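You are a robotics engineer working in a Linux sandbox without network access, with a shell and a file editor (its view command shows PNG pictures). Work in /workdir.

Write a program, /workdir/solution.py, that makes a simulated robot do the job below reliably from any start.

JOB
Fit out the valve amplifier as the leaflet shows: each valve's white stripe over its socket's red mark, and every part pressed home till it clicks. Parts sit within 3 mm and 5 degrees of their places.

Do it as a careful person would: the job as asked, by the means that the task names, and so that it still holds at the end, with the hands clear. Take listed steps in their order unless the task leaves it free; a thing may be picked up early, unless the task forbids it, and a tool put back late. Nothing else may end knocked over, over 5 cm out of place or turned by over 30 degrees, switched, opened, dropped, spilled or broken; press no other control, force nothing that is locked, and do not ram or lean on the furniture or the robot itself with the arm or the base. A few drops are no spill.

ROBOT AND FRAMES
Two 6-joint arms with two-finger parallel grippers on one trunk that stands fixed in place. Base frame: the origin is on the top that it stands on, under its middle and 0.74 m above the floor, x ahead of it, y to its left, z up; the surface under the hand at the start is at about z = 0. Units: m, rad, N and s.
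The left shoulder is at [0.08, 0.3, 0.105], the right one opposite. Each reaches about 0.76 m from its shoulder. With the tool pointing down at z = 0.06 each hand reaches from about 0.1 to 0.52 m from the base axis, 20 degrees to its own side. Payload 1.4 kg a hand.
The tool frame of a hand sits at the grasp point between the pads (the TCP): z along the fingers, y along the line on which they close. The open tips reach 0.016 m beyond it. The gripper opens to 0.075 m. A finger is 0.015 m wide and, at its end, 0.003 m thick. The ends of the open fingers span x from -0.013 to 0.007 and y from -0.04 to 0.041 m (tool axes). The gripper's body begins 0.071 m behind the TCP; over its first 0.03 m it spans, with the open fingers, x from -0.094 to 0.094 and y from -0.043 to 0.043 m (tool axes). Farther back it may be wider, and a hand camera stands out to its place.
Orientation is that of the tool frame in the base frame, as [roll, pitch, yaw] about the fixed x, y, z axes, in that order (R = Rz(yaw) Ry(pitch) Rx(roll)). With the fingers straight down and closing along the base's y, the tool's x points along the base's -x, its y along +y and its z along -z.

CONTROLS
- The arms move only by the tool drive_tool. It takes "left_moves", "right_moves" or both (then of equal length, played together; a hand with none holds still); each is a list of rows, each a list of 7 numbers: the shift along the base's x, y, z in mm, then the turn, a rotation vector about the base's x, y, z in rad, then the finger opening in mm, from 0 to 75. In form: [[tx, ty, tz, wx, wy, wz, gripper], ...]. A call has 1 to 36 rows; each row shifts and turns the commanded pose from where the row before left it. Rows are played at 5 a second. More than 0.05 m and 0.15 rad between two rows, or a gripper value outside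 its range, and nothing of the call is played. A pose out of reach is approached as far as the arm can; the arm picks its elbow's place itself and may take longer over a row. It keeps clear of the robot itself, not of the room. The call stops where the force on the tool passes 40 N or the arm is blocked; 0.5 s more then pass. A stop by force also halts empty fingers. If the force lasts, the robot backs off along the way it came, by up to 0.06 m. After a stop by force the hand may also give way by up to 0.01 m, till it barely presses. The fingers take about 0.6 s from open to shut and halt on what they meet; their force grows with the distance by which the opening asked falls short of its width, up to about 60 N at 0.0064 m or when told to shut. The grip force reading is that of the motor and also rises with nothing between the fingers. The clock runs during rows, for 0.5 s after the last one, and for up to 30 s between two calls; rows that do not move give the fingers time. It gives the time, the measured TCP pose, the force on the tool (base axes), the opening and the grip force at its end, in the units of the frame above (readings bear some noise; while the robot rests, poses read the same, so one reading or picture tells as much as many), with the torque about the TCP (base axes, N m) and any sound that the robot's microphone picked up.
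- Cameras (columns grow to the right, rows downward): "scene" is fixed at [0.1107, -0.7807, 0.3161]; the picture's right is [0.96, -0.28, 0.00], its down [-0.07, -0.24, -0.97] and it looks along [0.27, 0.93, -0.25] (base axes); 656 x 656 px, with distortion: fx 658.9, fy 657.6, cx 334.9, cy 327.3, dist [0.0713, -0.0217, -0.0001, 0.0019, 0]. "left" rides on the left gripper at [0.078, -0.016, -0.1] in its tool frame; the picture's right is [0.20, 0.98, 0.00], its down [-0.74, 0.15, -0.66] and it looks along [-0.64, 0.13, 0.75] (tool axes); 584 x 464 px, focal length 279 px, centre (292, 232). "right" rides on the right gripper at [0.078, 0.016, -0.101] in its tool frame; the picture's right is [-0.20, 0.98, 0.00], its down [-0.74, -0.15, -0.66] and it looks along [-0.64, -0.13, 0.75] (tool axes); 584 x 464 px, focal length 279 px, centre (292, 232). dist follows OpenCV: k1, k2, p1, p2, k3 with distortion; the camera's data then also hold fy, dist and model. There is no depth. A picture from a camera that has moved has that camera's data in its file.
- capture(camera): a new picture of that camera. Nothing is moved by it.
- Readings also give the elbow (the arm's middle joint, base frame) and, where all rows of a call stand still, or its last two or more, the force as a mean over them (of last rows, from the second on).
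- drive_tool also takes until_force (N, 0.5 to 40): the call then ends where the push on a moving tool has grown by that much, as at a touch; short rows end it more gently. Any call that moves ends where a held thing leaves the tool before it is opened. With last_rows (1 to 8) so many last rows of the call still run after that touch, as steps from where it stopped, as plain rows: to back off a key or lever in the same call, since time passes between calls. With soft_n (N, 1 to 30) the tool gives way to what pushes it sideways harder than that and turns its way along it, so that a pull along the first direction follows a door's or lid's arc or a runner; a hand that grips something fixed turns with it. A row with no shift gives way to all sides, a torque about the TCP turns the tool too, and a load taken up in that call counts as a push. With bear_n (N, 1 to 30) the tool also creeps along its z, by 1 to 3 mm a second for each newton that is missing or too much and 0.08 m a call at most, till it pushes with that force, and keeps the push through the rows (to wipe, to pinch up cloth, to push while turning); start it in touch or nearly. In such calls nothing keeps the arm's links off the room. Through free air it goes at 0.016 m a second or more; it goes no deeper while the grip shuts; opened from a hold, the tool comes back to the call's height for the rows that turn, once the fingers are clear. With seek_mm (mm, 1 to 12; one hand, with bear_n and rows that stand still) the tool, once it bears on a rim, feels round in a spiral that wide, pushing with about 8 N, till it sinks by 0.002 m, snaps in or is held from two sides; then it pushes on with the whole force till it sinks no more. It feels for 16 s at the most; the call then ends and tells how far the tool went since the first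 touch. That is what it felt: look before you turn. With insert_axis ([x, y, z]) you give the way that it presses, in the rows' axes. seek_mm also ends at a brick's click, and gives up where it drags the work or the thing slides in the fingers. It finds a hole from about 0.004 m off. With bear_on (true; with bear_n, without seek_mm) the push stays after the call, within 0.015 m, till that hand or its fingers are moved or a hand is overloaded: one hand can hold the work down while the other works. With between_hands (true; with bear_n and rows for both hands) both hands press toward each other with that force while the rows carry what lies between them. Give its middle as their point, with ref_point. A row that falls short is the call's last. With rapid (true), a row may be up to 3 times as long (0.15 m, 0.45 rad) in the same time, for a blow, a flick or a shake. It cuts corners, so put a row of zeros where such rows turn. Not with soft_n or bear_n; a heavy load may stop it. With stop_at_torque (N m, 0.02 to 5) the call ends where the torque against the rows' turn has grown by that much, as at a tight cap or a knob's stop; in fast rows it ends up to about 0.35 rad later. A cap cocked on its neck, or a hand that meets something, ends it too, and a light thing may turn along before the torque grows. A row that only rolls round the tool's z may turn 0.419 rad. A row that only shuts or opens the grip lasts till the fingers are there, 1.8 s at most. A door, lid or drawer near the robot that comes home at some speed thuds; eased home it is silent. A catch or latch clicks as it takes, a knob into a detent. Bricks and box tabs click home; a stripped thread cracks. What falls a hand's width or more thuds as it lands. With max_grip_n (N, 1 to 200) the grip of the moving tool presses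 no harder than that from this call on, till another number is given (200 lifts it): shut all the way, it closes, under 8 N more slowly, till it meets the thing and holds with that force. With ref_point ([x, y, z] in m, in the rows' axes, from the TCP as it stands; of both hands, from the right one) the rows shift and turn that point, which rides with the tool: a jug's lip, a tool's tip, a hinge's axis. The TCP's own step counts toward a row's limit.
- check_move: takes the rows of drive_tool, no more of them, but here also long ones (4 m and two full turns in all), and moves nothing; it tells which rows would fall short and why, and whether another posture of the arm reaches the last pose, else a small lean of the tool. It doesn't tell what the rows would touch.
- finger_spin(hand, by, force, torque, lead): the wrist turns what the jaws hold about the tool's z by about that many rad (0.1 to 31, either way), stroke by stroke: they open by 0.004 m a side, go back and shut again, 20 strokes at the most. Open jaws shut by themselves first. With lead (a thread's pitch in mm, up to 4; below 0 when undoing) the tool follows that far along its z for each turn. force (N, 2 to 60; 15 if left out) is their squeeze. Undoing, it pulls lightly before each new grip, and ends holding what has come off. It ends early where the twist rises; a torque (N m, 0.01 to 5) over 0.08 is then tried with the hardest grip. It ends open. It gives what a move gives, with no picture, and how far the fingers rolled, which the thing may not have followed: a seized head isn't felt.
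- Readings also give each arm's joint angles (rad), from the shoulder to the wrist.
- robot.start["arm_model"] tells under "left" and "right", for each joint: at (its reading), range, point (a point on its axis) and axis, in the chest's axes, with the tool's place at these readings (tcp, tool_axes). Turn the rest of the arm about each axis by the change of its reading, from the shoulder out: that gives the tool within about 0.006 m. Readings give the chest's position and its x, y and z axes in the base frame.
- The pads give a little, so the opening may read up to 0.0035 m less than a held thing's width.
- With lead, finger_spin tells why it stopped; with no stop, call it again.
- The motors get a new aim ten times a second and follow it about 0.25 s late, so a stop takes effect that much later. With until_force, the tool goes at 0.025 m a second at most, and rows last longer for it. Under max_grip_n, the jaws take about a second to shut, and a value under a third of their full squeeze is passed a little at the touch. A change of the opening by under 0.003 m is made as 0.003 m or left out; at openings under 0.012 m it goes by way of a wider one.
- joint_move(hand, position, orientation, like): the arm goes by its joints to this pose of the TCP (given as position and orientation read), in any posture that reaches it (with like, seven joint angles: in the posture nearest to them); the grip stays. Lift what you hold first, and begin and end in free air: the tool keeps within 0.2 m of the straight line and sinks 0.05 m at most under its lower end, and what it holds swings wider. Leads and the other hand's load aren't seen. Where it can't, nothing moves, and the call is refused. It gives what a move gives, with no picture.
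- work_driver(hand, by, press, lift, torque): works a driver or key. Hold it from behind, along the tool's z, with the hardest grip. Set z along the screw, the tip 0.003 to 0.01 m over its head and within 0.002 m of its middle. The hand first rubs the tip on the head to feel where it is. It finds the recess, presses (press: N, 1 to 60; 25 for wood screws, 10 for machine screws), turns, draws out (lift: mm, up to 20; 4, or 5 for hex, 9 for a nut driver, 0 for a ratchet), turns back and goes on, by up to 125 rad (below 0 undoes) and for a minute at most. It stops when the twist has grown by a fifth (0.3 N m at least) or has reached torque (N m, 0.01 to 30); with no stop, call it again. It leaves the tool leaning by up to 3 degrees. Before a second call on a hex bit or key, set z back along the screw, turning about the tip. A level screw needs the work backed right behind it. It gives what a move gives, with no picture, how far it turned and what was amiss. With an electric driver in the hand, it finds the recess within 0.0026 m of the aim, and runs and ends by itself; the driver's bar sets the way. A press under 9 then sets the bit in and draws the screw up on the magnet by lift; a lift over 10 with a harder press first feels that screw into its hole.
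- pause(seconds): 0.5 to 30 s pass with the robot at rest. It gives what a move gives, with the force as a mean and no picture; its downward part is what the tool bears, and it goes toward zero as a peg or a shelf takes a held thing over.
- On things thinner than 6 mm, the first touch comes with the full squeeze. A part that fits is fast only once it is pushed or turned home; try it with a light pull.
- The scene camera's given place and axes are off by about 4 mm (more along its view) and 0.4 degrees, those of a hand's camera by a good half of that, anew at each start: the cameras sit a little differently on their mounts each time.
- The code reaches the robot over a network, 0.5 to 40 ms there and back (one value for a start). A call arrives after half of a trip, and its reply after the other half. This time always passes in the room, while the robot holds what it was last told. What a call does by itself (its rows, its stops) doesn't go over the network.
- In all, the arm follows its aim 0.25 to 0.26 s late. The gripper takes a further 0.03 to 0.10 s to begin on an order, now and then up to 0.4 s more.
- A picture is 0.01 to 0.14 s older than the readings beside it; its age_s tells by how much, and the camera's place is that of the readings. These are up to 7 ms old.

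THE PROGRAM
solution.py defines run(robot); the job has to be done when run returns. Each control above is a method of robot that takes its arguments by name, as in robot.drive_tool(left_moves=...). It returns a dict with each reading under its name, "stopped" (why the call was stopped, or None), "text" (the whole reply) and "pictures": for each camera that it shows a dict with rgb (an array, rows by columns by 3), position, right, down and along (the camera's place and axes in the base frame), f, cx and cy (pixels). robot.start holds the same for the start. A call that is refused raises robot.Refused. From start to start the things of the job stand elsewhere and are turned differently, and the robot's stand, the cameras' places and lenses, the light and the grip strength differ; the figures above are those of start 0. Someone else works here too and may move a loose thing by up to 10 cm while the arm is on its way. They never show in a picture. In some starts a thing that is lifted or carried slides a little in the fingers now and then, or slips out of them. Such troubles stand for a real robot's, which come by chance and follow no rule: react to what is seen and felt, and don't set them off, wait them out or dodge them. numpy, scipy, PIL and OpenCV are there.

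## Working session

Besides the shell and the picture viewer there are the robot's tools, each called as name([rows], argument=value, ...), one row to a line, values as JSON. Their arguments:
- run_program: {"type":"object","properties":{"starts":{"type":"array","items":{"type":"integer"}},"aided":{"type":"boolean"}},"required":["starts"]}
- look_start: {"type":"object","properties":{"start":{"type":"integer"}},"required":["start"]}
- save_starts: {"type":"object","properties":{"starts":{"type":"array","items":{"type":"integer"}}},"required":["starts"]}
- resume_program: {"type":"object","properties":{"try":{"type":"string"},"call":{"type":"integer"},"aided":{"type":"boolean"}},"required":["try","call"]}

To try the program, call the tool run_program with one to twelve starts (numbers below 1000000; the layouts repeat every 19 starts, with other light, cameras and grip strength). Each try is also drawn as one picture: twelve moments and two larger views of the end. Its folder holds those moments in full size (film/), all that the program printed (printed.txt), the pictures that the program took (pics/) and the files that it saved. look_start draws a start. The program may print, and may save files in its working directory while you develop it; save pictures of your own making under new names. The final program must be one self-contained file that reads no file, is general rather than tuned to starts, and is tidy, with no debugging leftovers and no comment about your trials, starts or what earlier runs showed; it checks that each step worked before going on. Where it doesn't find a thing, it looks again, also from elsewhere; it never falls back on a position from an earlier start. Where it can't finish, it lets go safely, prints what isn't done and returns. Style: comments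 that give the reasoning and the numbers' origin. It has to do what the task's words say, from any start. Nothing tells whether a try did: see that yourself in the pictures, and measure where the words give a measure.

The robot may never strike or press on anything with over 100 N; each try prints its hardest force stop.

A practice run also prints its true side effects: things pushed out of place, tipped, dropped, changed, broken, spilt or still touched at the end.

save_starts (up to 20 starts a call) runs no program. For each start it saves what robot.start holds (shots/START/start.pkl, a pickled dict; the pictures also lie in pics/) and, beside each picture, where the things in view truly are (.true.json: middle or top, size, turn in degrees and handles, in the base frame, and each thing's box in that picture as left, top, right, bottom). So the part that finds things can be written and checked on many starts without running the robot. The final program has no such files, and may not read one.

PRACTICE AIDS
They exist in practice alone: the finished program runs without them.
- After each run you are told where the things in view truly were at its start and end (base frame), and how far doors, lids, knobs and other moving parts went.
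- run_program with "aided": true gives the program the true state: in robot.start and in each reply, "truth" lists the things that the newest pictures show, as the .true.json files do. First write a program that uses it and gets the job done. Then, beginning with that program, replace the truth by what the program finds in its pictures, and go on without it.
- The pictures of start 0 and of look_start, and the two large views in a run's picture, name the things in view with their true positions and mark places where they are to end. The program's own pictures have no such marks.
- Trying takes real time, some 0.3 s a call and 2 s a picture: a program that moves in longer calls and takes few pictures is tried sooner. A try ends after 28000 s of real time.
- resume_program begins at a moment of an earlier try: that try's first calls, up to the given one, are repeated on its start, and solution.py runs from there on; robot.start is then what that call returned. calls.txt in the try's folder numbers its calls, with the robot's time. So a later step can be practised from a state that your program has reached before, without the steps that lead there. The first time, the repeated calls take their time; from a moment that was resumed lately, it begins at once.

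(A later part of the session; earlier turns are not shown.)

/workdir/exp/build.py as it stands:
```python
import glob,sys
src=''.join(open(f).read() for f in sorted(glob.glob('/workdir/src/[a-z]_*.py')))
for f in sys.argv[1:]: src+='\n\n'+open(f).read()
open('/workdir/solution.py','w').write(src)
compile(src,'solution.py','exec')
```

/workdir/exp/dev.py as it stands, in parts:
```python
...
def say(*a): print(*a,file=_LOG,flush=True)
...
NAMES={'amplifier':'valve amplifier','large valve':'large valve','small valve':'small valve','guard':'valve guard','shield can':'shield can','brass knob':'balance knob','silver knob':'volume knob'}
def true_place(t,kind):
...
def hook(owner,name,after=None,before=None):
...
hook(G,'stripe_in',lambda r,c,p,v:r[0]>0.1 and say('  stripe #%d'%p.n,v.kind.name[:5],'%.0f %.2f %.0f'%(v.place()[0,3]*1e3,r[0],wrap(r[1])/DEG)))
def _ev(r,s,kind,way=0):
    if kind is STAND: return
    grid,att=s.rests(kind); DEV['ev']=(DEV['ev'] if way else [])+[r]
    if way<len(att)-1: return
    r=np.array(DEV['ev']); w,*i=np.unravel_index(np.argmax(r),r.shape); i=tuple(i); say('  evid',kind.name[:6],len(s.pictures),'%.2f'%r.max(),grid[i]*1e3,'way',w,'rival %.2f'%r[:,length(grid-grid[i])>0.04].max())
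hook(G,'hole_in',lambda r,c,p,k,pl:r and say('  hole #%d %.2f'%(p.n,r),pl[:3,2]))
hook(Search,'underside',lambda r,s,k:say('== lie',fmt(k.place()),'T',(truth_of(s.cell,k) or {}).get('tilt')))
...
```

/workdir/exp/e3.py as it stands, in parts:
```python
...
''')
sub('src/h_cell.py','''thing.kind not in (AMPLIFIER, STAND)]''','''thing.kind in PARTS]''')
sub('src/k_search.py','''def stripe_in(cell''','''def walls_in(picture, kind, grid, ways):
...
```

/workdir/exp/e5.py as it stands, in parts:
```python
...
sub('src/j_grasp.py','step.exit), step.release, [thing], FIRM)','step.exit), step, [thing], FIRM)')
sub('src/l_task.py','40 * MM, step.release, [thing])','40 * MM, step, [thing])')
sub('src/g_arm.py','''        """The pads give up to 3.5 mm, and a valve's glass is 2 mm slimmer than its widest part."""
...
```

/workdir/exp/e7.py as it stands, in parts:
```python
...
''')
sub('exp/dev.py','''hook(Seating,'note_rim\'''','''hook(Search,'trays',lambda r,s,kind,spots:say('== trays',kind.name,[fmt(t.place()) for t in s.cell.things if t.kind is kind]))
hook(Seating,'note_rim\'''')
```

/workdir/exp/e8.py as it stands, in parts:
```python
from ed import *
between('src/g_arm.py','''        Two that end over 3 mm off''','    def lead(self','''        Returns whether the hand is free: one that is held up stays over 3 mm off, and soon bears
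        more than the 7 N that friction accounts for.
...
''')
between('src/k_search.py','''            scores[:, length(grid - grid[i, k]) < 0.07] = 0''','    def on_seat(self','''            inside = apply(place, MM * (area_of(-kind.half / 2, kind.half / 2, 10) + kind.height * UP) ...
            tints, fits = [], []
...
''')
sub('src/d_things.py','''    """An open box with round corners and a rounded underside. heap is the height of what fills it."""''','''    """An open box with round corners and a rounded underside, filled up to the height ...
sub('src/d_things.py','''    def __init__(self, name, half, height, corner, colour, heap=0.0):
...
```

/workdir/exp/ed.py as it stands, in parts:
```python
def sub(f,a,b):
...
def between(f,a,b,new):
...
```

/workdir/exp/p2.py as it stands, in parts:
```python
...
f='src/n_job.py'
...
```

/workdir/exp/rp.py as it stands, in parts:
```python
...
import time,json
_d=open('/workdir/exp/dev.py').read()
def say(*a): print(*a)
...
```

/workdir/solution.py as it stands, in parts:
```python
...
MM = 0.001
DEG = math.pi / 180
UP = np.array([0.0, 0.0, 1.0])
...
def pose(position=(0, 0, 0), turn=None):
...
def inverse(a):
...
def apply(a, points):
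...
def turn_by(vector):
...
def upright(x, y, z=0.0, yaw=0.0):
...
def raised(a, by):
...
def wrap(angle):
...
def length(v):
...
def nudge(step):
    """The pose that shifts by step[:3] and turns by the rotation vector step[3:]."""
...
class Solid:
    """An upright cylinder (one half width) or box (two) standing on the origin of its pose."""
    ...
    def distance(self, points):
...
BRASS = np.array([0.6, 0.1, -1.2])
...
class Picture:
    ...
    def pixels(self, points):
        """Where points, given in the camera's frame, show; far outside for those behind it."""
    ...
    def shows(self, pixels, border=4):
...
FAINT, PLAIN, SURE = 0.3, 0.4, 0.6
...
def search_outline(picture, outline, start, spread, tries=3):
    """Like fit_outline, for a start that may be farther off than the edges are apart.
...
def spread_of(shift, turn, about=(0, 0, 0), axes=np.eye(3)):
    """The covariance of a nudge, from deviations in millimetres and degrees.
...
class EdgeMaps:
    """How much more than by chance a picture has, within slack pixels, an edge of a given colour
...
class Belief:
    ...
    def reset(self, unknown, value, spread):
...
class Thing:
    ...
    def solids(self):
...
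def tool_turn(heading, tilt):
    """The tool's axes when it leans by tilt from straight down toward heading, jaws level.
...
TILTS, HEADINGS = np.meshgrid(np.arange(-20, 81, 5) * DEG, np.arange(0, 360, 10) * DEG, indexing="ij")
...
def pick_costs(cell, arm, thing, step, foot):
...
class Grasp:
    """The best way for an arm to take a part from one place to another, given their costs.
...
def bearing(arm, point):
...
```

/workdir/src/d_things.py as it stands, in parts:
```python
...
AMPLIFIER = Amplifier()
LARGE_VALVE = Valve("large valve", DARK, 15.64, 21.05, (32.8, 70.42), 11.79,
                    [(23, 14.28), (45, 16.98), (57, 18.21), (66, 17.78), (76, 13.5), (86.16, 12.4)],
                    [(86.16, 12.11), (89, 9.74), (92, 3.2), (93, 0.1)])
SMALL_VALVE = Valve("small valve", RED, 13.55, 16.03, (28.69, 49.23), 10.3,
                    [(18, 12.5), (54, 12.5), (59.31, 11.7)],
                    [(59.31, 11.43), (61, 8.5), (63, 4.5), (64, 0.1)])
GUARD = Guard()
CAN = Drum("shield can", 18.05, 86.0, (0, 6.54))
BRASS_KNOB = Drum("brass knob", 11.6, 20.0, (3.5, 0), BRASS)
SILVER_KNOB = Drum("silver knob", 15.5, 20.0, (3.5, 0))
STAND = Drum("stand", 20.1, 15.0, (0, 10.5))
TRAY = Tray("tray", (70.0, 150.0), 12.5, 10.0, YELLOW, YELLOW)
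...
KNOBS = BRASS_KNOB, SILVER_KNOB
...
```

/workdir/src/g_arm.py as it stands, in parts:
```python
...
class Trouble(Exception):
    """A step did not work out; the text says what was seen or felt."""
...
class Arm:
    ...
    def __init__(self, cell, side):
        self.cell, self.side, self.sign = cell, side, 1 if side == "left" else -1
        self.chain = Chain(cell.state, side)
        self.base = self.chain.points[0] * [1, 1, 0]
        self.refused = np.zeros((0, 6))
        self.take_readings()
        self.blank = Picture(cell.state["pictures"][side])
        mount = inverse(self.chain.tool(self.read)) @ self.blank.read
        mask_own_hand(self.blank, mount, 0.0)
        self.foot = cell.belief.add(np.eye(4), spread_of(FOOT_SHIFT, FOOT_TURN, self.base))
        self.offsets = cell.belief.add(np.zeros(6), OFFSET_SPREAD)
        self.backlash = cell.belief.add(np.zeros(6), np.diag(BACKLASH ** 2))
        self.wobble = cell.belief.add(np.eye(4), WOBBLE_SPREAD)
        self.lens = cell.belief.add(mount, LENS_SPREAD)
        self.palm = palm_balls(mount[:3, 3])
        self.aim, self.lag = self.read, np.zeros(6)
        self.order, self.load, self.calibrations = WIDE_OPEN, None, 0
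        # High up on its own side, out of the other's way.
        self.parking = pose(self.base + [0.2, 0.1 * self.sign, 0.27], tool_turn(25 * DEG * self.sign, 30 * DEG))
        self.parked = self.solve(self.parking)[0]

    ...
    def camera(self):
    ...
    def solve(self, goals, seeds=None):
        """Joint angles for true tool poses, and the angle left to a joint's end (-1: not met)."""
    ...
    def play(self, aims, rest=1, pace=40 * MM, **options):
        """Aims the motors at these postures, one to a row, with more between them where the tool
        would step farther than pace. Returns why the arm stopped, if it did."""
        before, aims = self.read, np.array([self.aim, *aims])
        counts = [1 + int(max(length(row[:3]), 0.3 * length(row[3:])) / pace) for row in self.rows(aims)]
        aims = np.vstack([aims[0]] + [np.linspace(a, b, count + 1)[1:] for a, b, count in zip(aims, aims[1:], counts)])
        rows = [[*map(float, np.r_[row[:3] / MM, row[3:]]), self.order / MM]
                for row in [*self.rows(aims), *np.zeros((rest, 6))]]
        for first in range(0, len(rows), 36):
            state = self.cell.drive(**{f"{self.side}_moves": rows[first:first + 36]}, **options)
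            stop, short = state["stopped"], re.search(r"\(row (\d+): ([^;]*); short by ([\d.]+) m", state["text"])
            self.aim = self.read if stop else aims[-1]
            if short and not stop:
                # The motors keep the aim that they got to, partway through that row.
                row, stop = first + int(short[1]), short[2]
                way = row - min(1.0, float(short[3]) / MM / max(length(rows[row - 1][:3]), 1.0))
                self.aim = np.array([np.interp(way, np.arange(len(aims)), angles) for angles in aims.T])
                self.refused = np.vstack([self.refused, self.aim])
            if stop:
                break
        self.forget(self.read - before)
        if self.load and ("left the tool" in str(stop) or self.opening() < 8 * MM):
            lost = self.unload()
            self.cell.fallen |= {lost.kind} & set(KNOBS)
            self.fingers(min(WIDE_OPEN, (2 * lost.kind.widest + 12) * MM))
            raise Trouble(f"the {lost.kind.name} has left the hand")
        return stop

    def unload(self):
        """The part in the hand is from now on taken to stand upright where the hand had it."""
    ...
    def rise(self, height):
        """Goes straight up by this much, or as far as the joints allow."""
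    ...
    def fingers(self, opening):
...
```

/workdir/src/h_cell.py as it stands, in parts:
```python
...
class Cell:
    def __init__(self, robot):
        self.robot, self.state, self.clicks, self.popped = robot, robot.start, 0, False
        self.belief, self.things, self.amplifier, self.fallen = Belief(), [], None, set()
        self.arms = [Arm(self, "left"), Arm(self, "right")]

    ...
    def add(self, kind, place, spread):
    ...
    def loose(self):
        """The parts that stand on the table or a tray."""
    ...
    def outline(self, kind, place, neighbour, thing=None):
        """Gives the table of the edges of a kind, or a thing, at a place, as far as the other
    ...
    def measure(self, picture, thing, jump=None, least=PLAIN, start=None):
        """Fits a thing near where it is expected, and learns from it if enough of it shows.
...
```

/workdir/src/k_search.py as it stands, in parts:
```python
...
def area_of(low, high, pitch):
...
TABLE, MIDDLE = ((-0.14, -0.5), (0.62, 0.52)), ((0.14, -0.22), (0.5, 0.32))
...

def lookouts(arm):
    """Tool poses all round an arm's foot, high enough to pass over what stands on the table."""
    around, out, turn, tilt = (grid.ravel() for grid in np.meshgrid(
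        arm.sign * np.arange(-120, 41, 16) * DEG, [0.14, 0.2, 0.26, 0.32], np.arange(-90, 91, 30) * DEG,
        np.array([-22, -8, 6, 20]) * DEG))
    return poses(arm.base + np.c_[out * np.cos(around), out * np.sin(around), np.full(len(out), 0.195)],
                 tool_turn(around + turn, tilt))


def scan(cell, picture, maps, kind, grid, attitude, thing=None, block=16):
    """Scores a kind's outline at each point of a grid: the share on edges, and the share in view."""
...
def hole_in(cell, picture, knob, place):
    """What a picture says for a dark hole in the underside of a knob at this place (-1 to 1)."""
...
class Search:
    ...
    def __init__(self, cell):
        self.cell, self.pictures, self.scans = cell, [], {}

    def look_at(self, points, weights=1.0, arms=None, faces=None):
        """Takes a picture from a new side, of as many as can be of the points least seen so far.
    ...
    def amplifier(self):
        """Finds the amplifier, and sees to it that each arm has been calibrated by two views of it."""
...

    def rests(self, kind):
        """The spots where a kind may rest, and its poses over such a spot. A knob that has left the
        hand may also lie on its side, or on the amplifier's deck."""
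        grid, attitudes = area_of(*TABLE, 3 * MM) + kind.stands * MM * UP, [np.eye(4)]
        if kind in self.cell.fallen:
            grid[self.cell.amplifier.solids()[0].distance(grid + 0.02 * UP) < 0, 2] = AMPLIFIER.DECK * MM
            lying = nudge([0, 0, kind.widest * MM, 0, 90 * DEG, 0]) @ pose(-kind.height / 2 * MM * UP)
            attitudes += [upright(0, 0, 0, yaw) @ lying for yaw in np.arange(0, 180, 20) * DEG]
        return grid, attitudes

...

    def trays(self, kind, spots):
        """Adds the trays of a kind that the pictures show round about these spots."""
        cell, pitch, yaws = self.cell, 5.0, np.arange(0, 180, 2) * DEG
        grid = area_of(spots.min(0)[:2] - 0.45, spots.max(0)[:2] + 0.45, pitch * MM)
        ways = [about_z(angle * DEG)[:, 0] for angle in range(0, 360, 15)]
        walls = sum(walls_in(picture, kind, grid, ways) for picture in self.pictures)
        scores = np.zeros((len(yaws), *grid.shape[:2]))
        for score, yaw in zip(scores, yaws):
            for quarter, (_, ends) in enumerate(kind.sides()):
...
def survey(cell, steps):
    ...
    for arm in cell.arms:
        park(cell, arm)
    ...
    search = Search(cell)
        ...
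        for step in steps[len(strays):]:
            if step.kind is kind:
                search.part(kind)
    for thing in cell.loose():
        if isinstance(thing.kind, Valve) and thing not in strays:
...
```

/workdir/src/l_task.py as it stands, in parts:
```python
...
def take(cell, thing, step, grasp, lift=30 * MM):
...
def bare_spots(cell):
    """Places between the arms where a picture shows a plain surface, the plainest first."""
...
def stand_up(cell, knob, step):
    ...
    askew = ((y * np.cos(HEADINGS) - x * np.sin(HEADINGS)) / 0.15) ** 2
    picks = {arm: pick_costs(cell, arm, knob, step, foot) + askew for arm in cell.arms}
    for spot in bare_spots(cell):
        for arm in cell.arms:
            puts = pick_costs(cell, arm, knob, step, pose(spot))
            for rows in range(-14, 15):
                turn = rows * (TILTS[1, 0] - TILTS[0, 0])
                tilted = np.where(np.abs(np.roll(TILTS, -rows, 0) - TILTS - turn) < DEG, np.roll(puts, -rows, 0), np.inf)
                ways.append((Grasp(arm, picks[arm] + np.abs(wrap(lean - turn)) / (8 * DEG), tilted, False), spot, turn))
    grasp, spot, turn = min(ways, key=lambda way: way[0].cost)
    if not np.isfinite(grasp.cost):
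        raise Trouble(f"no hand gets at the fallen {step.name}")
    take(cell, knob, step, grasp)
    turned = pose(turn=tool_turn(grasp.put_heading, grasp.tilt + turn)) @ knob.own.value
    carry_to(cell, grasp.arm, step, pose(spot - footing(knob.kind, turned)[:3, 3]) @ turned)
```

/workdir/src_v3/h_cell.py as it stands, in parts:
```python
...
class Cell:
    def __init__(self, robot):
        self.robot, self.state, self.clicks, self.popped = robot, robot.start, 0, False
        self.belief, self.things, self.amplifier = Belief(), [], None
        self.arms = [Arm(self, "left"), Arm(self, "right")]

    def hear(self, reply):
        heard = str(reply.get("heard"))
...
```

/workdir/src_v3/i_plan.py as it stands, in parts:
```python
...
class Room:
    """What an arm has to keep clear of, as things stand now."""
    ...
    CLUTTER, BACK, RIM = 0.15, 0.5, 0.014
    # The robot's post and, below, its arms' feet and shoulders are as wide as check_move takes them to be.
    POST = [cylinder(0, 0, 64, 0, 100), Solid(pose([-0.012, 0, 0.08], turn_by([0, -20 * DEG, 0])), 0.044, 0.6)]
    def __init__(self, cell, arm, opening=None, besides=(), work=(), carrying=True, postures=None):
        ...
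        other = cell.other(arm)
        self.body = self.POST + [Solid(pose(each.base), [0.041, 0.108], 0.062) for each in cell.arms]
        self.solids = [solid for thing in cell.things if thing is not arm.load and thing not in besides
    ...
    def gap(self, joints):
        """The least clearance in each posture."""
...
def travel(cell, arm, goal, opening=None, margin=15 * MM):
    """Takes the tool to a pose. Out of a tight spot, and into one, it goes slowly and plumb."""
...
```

```bash
cd /workdir/exp && cat > /tmp/e.py <<'EOF'
import sys; sys.path.insert(0,'/workdir/exp')
from ed import *
sub('src/d_things.py','(3.5, 0), BRASS','(3.1, 0), BRASS'); sub('src/d_things.py','(3.5, 0))','(3.1, 0))')
sub('src/h_cell.py','''        self.belief, self.things, self.amplifier, self.fallen = Belief(), [], None, set()
''','''        self.belief, self.things, self.amplifier = Belief(), [], None
        # The knobs that may have fallen over, and the point above which each was last known to be.
        self.fallen = {}
''')
sub('src/g_arm.py','''            self.cell.fallen |= {lost.kind} & set(KNOBS)
''','''            if lost.kind in KNOBS:
                self.cell.fallen[lost.kind] = lost.place()[:3, 3]
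''')
sub('src/g_arm.py','''        self.refused = np.zeros((0, 6))
''','''        self.plinth = Solid(pose(self.base), [0.041, 0.108], 0.062)
        self.refused = np.zeros((0, 6))
''')
sub('src/i_plan.py','[Solid(pose(each.base), [0.041, 0.108], 0.062) for each in cell.arms]','[each.plinth for each in cell.arms]')
sub('src/i_plan.py',"# The robot's post and, below, its arms' feet and shoulders are as wide as check_move takes them to be.","# The robot's post, like its arms' plinths and shoulders, is as wide as check_move takes it to be.")
k='src/k_search.py'
sub(k,'''        self.cell, self.pictures, self.scans = cell, [], {}
''','''        self.cell, self.pictures, self.scans = cell, [], {}
        self.grid = area_of(*TABLE, 3 * MM)
''')
between(k,'    def rests(self, kind):','    def trays(','''    def spots(self, kind):
        """Where a kind may rest. A knob that has fallen may also be on the amplifier's deck."""
        grid = self.grid + kind.stands * MM * UP
        if kind in self.cell.fallen:
            grid[self.cell.amplifier.solids()[0].distance(grid + 0.02 * UP) < 0, 2] = AMPLIFIER.DECK * MM
        return grid

    def evidence(self, kind, yaw=None):
        """For each spot, what all pictures together say for a kind standing there, or lying at a yaw."""
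        cell, grid, total = self.cell, self.spots(kind), 0.0
        # On its side a grey knob shows too few edges to be held to the usual measure.
        chance = kind.chance / (2 if kind in cell.fallen else 1)
        for picture in self.pictures:
            if (kind, yaw, picture) not in self.scans:
                found, in_sight = scan(cell, picture, EdgeMaps(picture, 2), kind, grid, attitude_of(kind, yaw))
                # The pictures may disagree by some millimetres.
                excess = cv2.dilate(found - chance * in_sight, np.ones((5, 5)))
                nearness = np.minimum(0.35 / length(grid - picture.camera()[:3, 3]), 1)
                self.scans[kind, yaw, picture] = excess * nearness ** 2
            total = total + self.scans[kind, yaw, picture]
        robot = Room.POST[:1] + [arm.plinth for arm in cell.arms]
        for solid in robot + [solid for thing in cell.things for solid in thing.solids()]:
            total[solid.distance(grid + 0.012 * UP) < (kind.widest - 4) * MM] = 0
        total = cv2.blur(total, (3, 3))
        if kind in KNOBS:
            # An empty stand looks much like a knob, but at least as much like itself.
            total[cv2.dilate(self.evidence(STAND), np.ones((11, 11))) > 0.7 * total] = 0
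        return total

    def part(self, kind):
        """Looks till one more part of a kind stands out, closer where there may be one."""
        cell, table = self.cell, within_reach(self.cell)
        # The parts came in sets, so one is likelier near the others.
        likely = 1 + 4 * sum(np.exp(-(length(table - thing.place()[:3, 3]) / 0.14) ** 2) for thing in cell.loose())
        for looks in range(20):
            evidence = self.evidence(kind)
            best = np.unravel_index(np.argmax(evidence), evidence.shape)
            spot = self.spots(kind)[best]
            rival = evidence[length(self.grid - self.grid[best]) > 0.04].max()
            # Other things gather up to 0.15, a grey part on a grey table sometimes no more. After
            # some further looks it is enough that nothing else comes near.
            if evidence[best] > 0.3 or looks >= 4 and evidence[best] > max(0.1, 2.5 * rival):
                break
            picture = self.look_at(np.vstack([table, spot + kind.height * MM / 2 * UP]),
                                   np.r_[likely * np.ones(len(table)), 2000 * max(evidence[best] - 0.07, 0)])
            cell.measure(picture, cell.amplifier, least=SURE)
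        else:
            raise Trouble(f"no {kind.name} is to be seen")
        keyed = isinstance(kind, Valve)
        thing = cell.add(kind, pose(spot), spread_of(np.array([5, 5, 0.4 if keyed else 2]), 0.2))
        for picture in sorted(self.pictures, key=lambda picture: -self.scans[kind, None, picture][best])[:3]:
            cell.measure(picture, thing)
        if keyed:
            cell.add(STAND, raised(thing.place(), -STAND.height * MM), spread_of(3, 0.2))

    def fallen_knob(self, kind):
        """Finds a knob that has left the hand, however it has come to rest."""
        cell, table, grid = self.cell, within_reach(self.cell), self.spots(kind)
        yaws, spot = [None, *np.arange(0, 180, 20) * DEG], cell.fallen[kind] * [1, 1, 0]

        def near(points):
            """Most come to rest within a hand's width, but one on its side may roll on."""
            return np.exp(-(length((points - cell.fallen[kind])[..., :2]) / 0.2) ** 2)
        for looks in range(14):
            picture = self.look_at(np.vstack([table, spot + 0.01 * UP]), np.r_[0.03 + near(table) ** 2, 15])
            cell.measure(picture, cell.amplifier, least=SURE)
            evidence = np.array([self.evidence(kind, yaw) for yaw in yaws]) * (1 + near(grid))
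            spot = grid[np.unravel_index(np.argmax(evidence), evidence.shape)[1:]]
            if looks >= 2 and evidence.max() > max(1.0, 2 * evidence[:, length(grid - spot) > 0.04].max()):
                break
        else:
            raise Trouble(f"no {kind.name} is to be seen")
        views = [picture for picture in self.pictures
                 if picture.shows(picture.pixels(apply(inverse(picture.camera()), spot + 0.01 * UP)))]
        views = sorted(views, key=lambda picture: length(picture.camera()[:3, 3] - spot))[:4]
        spread = spread_of(4, np.array([12, 12, 0.2]), kind.height / 2 * MM * UP)

        def merit(place):
            fits = [search_outline(picture, cell.outline(kind, place, picture.neighbour),
                                   inverse(picture.camera()) @ place, spread / 3) for picture in views]
            return sum(fit.found - PLAIN * fit.expected for fit in fits)
        knob = cell.add(kind, max((pose(spot) @ attitude_of(kind, yaw) for yaw in yaws), key=merit), spread)
        for picture in views:
            cell.measure(picture, knob)
        self.underside(knob)

    def underside(self, knob):
        """Tells the two ends of a fallen knob apart: only its underside has a hole."""
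        cell, middle = self.cell, knob.kind.height / 2 * MM * UP
        ends = np.array([np.eye(4), nudge([*2 * middle, 0, math.pi, 0])])
        for _ in range(2):
            places = knob.place() @ ends
            picture = self.look_at(places[:, :3, 3], faces=-places[:, :3, 2])
            cell.measure(picture, cell.amplifier, least=SURE)
            cell.measure(picture, knob)
        place = max(knob.place() @ ends, key=lambda place: sum(hole_in(cell, picture, knob, place)
                                                               for picture in self.pictures))
        cell.belief.reset(knob.own, place, spread_of(2, np.array([2, 2, 0.2]), middle))

''')
sub(k,'''def lookouts(arm):''','''def within_reach(cell):
    """Points all over the table, but for those too near an arm's foot or too far from it."""
    points = area_of(*TABLE, 0.04).reshape(-1, 3)
    out = np.min([length(points - arm.base) for arm in cell.arms], 0)
    return points[(0.08 < out) & (out < 0.52)]


def attitude_of(kind, yaw):
    """A part's pose over the spot below its middle: on its side at a yaw, or with none, standing."""
    if yaw is None:
        return np.eye(4)
    return upright(0, 0, kind.widest * MM, yaw) @ pose(turn=turn_by([0, 90 * DEG, 0])) @ pose(-kind.height / 2 * MM * UP)


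def lookouts(arm):''')
sub(k,'''            if step.kind is kind:
                search.part(kind)
''','''            if step.kind is kind:
                (search.fallen_knob if kind in cell.fallen else search.part)(kind)
''')
t='src/l_task.py'
between(t,'''    picks = {arm: pick_costs(cell, arm, knob, step, foot) + askew''','''    grasp, spot, turn = min(''','''    picks = {arm: pick_costs(cell, arm, knob, step, foot) + askew for arm in cell.arms}
    for spot in bare_spots(cell):
        for arm in cell.arms:
            puts = np.pad(pick_costs(cell, arm, knob, step, pose(spot)), ((15, 15), (0, 0)), constant_values=np.inf)
            for row, turn in enumerate(np.arange(-15, 16) * (TILTS[1, 0] - TILTS[0, 0])):
                left = np.abs(wrap(lean - turn)) / (5 * DEG)
                ways.append((Grasp(arm, picks[arm] + left, puts[row:row + len(TILTS)], False), spot, turn))
''')
sub(t,'''    take(cell, knob, step, grasp)
    turned''','''    take(cell, knob, step, grasp)
    cell.fallen[knob.kind] = spot
    turned''')
between('exp/dev.py','def _ev(r,s,kind,way=0):',"hook(G,'hole_in'",'''def _ev(r,s,kind,yaw=None):
    if kind is STAND: return
    grid=s.spots(kind); DEV['ev']=(DEV['ev'] if yaw is not None else [])+[r]; fall=kind in s.cell.fallen
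    if fall and len(DEV['ev'])<10: return
    r=np.array(DEV['ev'])*(1+np.exp(-(length((grid-s.cell.fallen[kind])[...,:2])/0.2)**2) if fall else 1)
    w,*i=np.unravel_index(np.argmax(r),r.shape); i=tuple(i); tr=[t['centre'] for t in s.cell.robot.truth or [] if t['name']==NAMES[kind.name]]
    say('  evid',kind.name[:6],len(s.pictures),'%.2f'%r.max(),grid[i]*1e3,'way',w,'rival %.2f'%r[:,length(grid-grid[i])>0.04].max(),tr if fall else '')
''')
EOF
python3 /tmp/e.py && cd /workdir && cat > exp/drop.py <<'EOF'
# development only: knobs alone, and each is dropped on purpose; the other parts come from the truth
_leaflet=leaflet
KNOBS_ONLY=True; DROPS={'volume knob':2,'balance knob':1}; LEANS=[10,30,45,60,90,110,130,145]; DECK=False
def leaflet():
    s=_leaflet(); return s[6:] if KNOBS_ONLY else s
class Ground:
    def place(s): return np.eye(4)
    def unknowns(s): return []
def _known(r,cell):
    if not KNOBS_ONLY: return
    for kind in (LARGE_VALVE,SMALL_VALVE,GUARD,CAN):
        for t in cell.robot.start['truth']:
            if t['name']==NAMES[kind.name]:
                th=cell.add(kind,true_place(t,kind),spread_of(1,0.2)); th.bearer=Ground()
                if isinstance(kind,Valve): cell.add(STAND,raised(th.place(),-0.015),spread_of(1,.2))
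hook(G,'wake',_known)
def drop(cell,arm,step,grasp):
    rng=DEV.setdefault('rng',np.random.default_rng(int(abs(cell.amplifier.place()[0,3])*1e6)))
    thing=arm.load; seat=(cell.amplifier.place()@step.seat)[:2,3]
    for _ in range(400):
        lean=rng.choice(LEANS)*DEG
        xy=thing.home[:2,3]+rng.uniform(0.2,1)*(seat-thing.home[:2,3])+rng.normal(size=2)*0.03
        under=min(s.distance(np.array([[*xy,0.055]]))[0] for t in cell.things if t is not thing and t.kind is not TRAY and (t is not cell.amplifier or not DECK) for s in t.solids())
        if under<0.03 or xy[0]>0.45 or xy[0]<0.17: continue
        tool=pose([*xy,rng.uniform(0.10,0.15)],tool_turn(bearing(arm,xy)+rng.uniform(-1.5,1.5),grasp.tilt+lean))
        j,s=arm.solve(tool[None])
        if s[0]>0.15 and Room(cell,arm,work=[tool[:3,3]]).gap(j)[0]>12*MM:
            try: travel(cell,arm,tool)
            except NoWay: continue
            say('== DROP',thing.kind.name,'%.0f'%(lean/DEG),xy*1e3)
            arm.unload(); arm.fingers(0.06); arm.rise(0.03)
            cell.fallen[thing.kind]=thing.place()[:3,3]
            return xy
def _took(r,cell,thing,step,grasp,**k):
    if 'knob' not in step.name or any(f.name in('stand_up','relay') for f in traceback.extract_stack()): return
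    if DEV.get(step.name,0)>=DROPS[step.name]: return
    DEV[step.name]=DEV.get(step.name,0)+1
    if drop(cell,grasp.arm,step,grasp) is None: return
    DEV['troubles']=DEV.get('troubles',0)-1; step.failed=[]; step.grasp=None
    raise Trouble('it was dropped on purpose')
hook(G,'take',_took)
EOF
python3 exp/build.py && awk 'length>120' solution.py; python3 exp/build.py exp/dev.py exp/drop.py
```

```text
    return upright(0, 0, kind.widest * MM, yaw) @ pose(turn=turn_by([0, 90 * DEG, 0])) @ pose(-kind.height / 2 * MM * UP)
```

run_program(starts=[239,240,241,244], aided=true)

```text
start 239: the program ran to its end; ended at 1077 s after 335 calls; force stops 0; side effects: none; picture: runs/046_start239/film.png
truly, at the start (base frame, m): valve amplifier middle [0.284, -0.011, 0.048], turned -130.0 degrees; large valve middle [0.445, 0.267, 0.059], turned -93.0 degrees; large valve middle [0.375, 0.27, 0.059], turned -93.0 degrees; small valve middle [0.305, 0.274, 0.044], turned -93.0 degrees; shield can middle [0.325, -0.287, 0.047], turned -85.0 degrees; valve guard middle [0.48, -0.275, 0.062], turned -85.0 degrees; valve guard middle [0.4, -0.281, 0.062], turned -85.0 degrees; volume knob middle [0.263, -0.32, 0.014], turned -51.0 degrees; balance knob middle [0.23, 0.278, 0.014], turned -93.0 degrees; valve tray middle [0.34, 0.272, 0.01], turned -93.0 degrees; guard tray middle [0.37, -0.284, 0.007], turned -85.0 degrees; teal t-shirt middle [0.369, -0.532, 0.05], its own corners (two of the hem, then the upper outer ends) [[0.326, -0.63, 0.006], [0.345, -0.598, 0.005], [0.409, -0.628, 0.035], [0.394, -0.628, 0.008]], the middle of its top edge [0.391, -0.473, 0.083], 12% lying open; washing basket middle [0.375, -0.528, 0.035], turned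 180.0 degrees; amplifier leaflet middle [0.608, 0.026, 0.133], turned -90.0 degrees
truly, at the end (base frame, m): valve amplifier middle [0.284, -0.011, 0.048], turned -130.0 degrees; large valve middle [0.445, 0.267, 0.059], turned -93.0 degrees; large valve middle [0.375, 0.27, 0.059], turned -93.0 degrees; small valve middle [0.305, 0.274, 0.044], turned -93.0 degrees; shield can middle [0.325, -0.287, 0.047], turned -85.0 degrees; valve guard middle [0.48, -0.275, 0.062], turned -85.0 degrees; valve guard middle [0.4, -0.281, 0.062], turned -85.0 degrees; volume knob middle [0.218, -0.002, 0.059], turned 14.0 degrees; balance knob middle [0.265, 0.053, 0.059], turned -161.0 degrees; teal t-shirt middle [0.369, -0.532, 0.05], its own corners (two of the hem, then the upper outer ends) [[0.326, -0.63, 0.006], [0.345, -0.598, 0.005], [0.409, -0.628, 0.035], [0.394, -0.628, 0.008]], the middle of its top edge [0.391, -0.473, 0.083], 12% lying open; valve tray middle [0.34, 0.272, 0.01], turned -93.0 degrees; washing basket middle [0.375, -0.528, 0.035], turned 180.0 degrees; guard tray middle [0.37, -0.284, 0.007], turned -85.0 degrees
Looking again, since it was dropped on purpose.
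Looking again, since the balance knob had fallen over and has been turned back.
Looking again, since it was dropped on purpose.
Looking again, since the volume knob had fallen over and has been turned back.
Looking again, since it was dropped on purpose.
Looking again, since the volume knob had fallen over and has been turned back.
All parts have clicked home.

start 240: the program ran to its end; ended at 839 s after 192 calls; force stops 0; side effects: none; picture: runs/046_start240/film.png
truly, at the start (base frame, m): valve amplifier middle [0.281, 0.202, 0.048], turned 178.0 degrees; large valve middle [0.457, 0.385, 0.059], turned -92.0 degrees; large valve middle [0.387, 0.387, 0.059], turned -92.0 degrees; small valve middle [0.317, 0.389, 0.044], turned -92.0 degrees; shield can middle [0.371, -0.181, 0.047], turned -90.0 degrees; valve guard middle [0.526, -0.181, 0.062], turned -90.0 degrees; valve guard middle [0.446, -0.181, 0.062], turned -90.0 degrees; volume knob middle [0.117, -0.145, 0.01], turned -79.0 degrees; balance knob middle [0.242, 0.392, 0.014], turned -92.0 degrees; teal t-shirt middle [0.369, -0.432, 0.05], its own corners (two of the hem, then the upper outer ends) [[0.326, -0.53, 0.006], [0.345, -0.498, 0.005], [0.409, -0.528, 0.035], [0.394, -0.528, 0.008]], the middle of its top edge [0.391, -0.373, 0.083], 12% lying open; guard tray middle [0.416, -0.181, 0.007], turned -90.0 degrees; washing basket middle [0.375, -0.428, 0.035], turned 180.0 degrees; valve tray middle [0.352, 0.388, 0.01], turned -92.0 degrees
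truly, at the end (base frame, m): valve amplifier middle [0.281, 0.202, 0.048], turned 178.0 degrees; large valve middle [0.457, 0.385, 0.059], turned -92.0 degrees; large valve middle [0.387, 0.387, 0.059], turned -92.0 degrees; small valve middle [0.317, 0.389, 0.044], turned -92.0 degrees; shield can middle [0.371, -0.181, 0.047], turned -90.0 degrees; valve guard middle [0.526, -0.181, 0.062], turned -90.0 degrees; valve guard middle [0.446, -0.181, 0.062], turned -90.0 degrees; volume knob middle [0.117, -0.145, 0.01], turned -79.0 degrees; valve tray middle [0.352, 0.388, 0.01], turned -92.0 degrees; guard tray middle [0.416, -0.181, 0.007], turned -90.0 degrees; teal t-shirt middle [0.369, -0.432, 0.05], its own corners (two of the hem, then the upper outer ends) [[0.326, -0.53, 0.006], [0.345, -0.498, 0.005], [0.409, -0.528, 0.035], [0.394, -0.528, 0.008]], the middle of its top edge [0.391, -0.373, 0.083], 12% lying open; washing basket middle [0.375, -0.428, 0.035], turned 180.0 degrees; amplifier leaflet middle [0.629, 0.206, 0.133], turned -91.0 degrees
Looking again, since it was dropped on purpose.
Looking again, since no hand gets at the fallen balance knob.
Looking again, since no hand gets at the fallen balance knob.
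Looking again, since no hand gets at the fallen balance knob.
Looking again, since no hand gets at the fallen balance knob.
QUIT 'no hand gets at the fallen balance knob'

start 241: the program ran to its end; ended at 1158 s after 366 calls; force stops 0; side effects: none; picture: runs/046_start241/film.png
truly, at the start (base frame, m): valve amplifier middle [0.275, -0.009, 0.048], turned -150.0 degrees; large valve middle [0.45, 0.217, 0.059], turned -99.0 degrees; large valve middle [0.381, 0.227, 0.059], turned -99.0 degrees; small valve middle [0.311, 0.238, 0.044], turned -99.0 degrees; shield can middle [0.322, -0.319, 0.047], turned -88.0 degrees; valve guard middle [0.477, -0.313, 0.062], turned -88.0 degrees; valve guard middle [0.397, -0.316, 0.062], turned -88.0 degrees; volume knob middle [0.244, -0.346, 0.014], turned 97.0 degrees; balance knob middle [0.237, 0.249, 0.014], turned -99.0 degrees; valve tray middle [0.346, 0.232, 0.01], turned -99.0 degrees; guard tray middle [0.367, -0.317, 0.007], turned -88.0 degrees; amplifier leaflet middle [0.625, -0.02, 0.133], turned -90.0 degrees; drive tray middle [0.445, 0.33, -0.228], turned -90.0 degrees; teal t-shirt middle [0.369, -0.582, 0.05], its own corners (two of the hem, then the upper outer ends) [[0.326, -0.68, 0.006], [0.345, -0.648, 0.005], [0.409, -0.678, 0.035], [0.394, -0.678, 0.008]], the middle of its top edge [0.391, -0.523, 0.083], 12% lying open; washing basket middle [0.375, -0.578, 0.035], turned 180.0 degrees
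truly, at the end (base frame, m): valve amplifier middle [0.275, -0.009, 0.048], turned -150.0 degrees; large valve middle [0.45, 0.217, 0.059], turned -99.0 degrees; large valve middle [0.381, 0.227, 0.059], turned -99.0 degrees; small valve middle [0.311, 0.238, 0.044], turned -99.0 degrees; shield can middle [0.322, -0.319, 0.047], turned -88.0 degrees; valve guard middle [0.477, -0.313, 0.062], turned -88.0 degrees; valve guard middle [0.397, -0.316, 0.062], turned -88.0 degrees; volume knob middle [0.215, 0.022, 0.059], turned 14.0 degrees; balance knob middle [0.278, 0.057, 0.059], turned -11.0 degrees; guard tray middle [0.367, -0.317, 0.007], turned -88.0 degrees; teal t-shirt middle [0.369, -0.582, 0.05], its own corners (two of the hem, then the upper outer ends) [[0.326, -0.68, 0.006], [0.345, -0.648, 0.005], [0.409, -0.678, 0.035], [0.394, -0.678, 0.008]], the middle of its top edge [0.391, -0.523, 0.083], 12% lying open; valve tray middle [0.346, 0.232, 0.01], turned -99.0 degrees; washing basket middle [0.375, -0.578, 0.035], turned 180.0 degrees
Looking again, since it was dropped on purpose.
Looking again, since the balance knob had fallen over and has been turned back.
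Looking again, since the balance knob had fallen over and has been turned back.
Looking again, since it was dropped on purpose.
Looking again, since it was dropped on purpose.
Looking again, since the silver knob is not where it was.
All parts have clicked home.

start 244: the program ran to its end; ended at 1608 s after 522 calls; force stops 0; side effects: none; picture: runs/046_start244/film.png
truly, at the start (base frame, m): valve amplifier middle [0.348, 0.042, 0.048], turned -34.0 degrees; large valve middle [0.464, 0.283, 0.059], turned -85.0 degrees; large valve middle [0.394, 0.277, 0.059], turned -85.0 degrees; small valve middle [0.324, 0.271, 0.044], turned -85.0 degrees; shield can middle [0.305, -0.215, 0.047], turned -84.0 degrees; valve guard middle [0.459, -0.198, 0.062], turned -84.0 degrees; valve guard middle [0.38, -0.207, 0.062], turned -84.0 degrees; volume knob middle [0.251, -0.271, 0.014], turned -65.0 degrees; balance knob middle [0.249, 0.265, 0.014], turned -85.0 degrees; valve tray middle [0.359, 0.274, 0.01], turned -85.0 degrees; guard tray middle [0.35, -0.21, 0.007], turned -84.0 degrees; teal t-shirt middle [0.369, -0.532, 0.05], its own corners (two of the hem, then the upper outer ends) [[0.326, -0.63, 0.006], [0.345, -0.598, 0.005], [0.409, -0.628, 0.035], [0.394, -0.628, 0.008]], the middle of its top edge [0.391, -0.473, 0.083], 12% lying open; washing basket middle [0.375, -0.528, 0.035], turned 180.0 degrees; amplifier leaflet middle [0.632, 0.042, 0.133], turned -89.0 degrees
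truly, at the end (base frame, m): valve amplifier middle [0.348, 0.042, 0.048], turned -34.0 degrees; large valve middle [0.464, 0.283, 0.059], turned -85.0 degrees; large valve middle [0.394, 0.277, 0.059], turned -85.0 degrees; small valve middle [0.324, 0.271, 0.044], turned -85.0 degrees; shield can middle [0.305, -0.215, 0.047], turned -84.0 degrees; valve guard middle [0.459, -0.198, 0.062], turned -84.0 degrees; valve guard middle [0.38, -0.207, 0.062], turned -84.0 degrees; volume knob middle [0.346, -0.025, 0.059], turned 140.0 degrees; balance knob middle [0.286, 0.016, 0.059], turned 174.0 degrees; teal t-shirt middle [0.369, -0.532, 0.05], its own corners (two of the hem, then the upper outer ends) [[0.326, -0.63, 0.006], [0.345, -0.598, 0.005], [0.409, -0.628, 0.035], [0.394, -0.628, 0.008]], the middle of its top edge [0.391, -0.473, 0.083], 12% lying open; washing basket middle [0.375, -0.528, 0.035], turned 180.0 degrees; valve tray middle [0.359, 0.274, 0.01], turned -85.0 degrees; guard tray middle [0.35, -0.21, 0.007], turned -84.0 degrees
Looking again, since it was dropped on purpose.
Looking again, since the volume knob has slid in the fingers.
Looking again, since the silver knob is not where it was.
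Looking again, since it was dropped on purpose.
Looking again, since the volume knob had fallen over and has been turned back.
Looking again, since it was dropped on purpose.
Looking again, since the volume knob had fallen over and has been turned back.
Looking again, since the volume knob had fallen over and has been turned back.
Looking again, since the volume knob had fallen over and has been turned back.
Looking again, since the volume knob had fallen over and has been turned back.
All parts have clicked home.
```

```bash
cd /workdir && ls src exp | head -100 && wc -l src/*.py && python3 exp/build.py && awk 'length>120' solution.py && wc -l solution.py
```

```text
exp:
armerr.py
armerr2.py
ba.py
base.py
build.py
cal_amp.py
cal_amp2.py
cal_finger.py
cal_parts.py
cal_parts2.py
calib.py
crop.py
dev.py
drop.py
e1.py
e2.py
e3.py
e4.py
e5.py
e6.py
e7.py
e8.py
ed.py
final_v1.py
final_v2.py
final_v3.py
fk1.py
fk2.py
fr.py
fr2.py
fr3.py
holdana.py
holdset.py
holdtest.py
kin.py
lib.py
mont.py
ortho.py
p1.py
p2.py
p3.py
p4.py
p5.py
plot.py
rp.py
rp1.py
rp2.py
rp3.py
rp4.py
rp5.py
rp6.py
rp7.py
rp8.py
rp9.py
self1.py
self2.py
self3.py
self4.py
self5.py
self6.py
self7.py
self8.py
show.sh
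sim.py
sim2.py
sim3.py
sim4.py
sim5.py
slides.py
sum.py
t1.py
t10.py
t11.py
t2.py
t3.py
t4.py
t5.py
t6.py
t7.py
t8.py
t9.py
tr1.py
tr2.py
tr3.py

src:
a_geometry.py
b_edges.py
b_maps.py
c_hand.py
d_things.py
e_belief.py
f_chain.py
g_arm.py
h_cell.py
i_plan.py
j_grasp.py
j_views.py
k_search.py
   165 src/a_geometry.py
   249 src/b_edges.py
    49 src/b_maps.py
    49 src/c_hand.py
   200 src/d_things.py
    97 src/e_belief.py
    95 src/f_chain.py
   236 src/g_arm.py
   142 src/h_cell.py
   157 src/i_plan.py
   123 src/j_grasp.py
    48 src/j_views.py
   402 src/k_search.py
   177 src/l_task.py
   146 src/m_seat.py
   102 src/n_job.py
  2437 total
    return upright(0, 0, kind.widest * MM, yaw) @ pose(turn=turn_by([0, 90 * DEG, 0])) @ pose(-kind.height / 2 * MM * UP)
2437 solution.py
```

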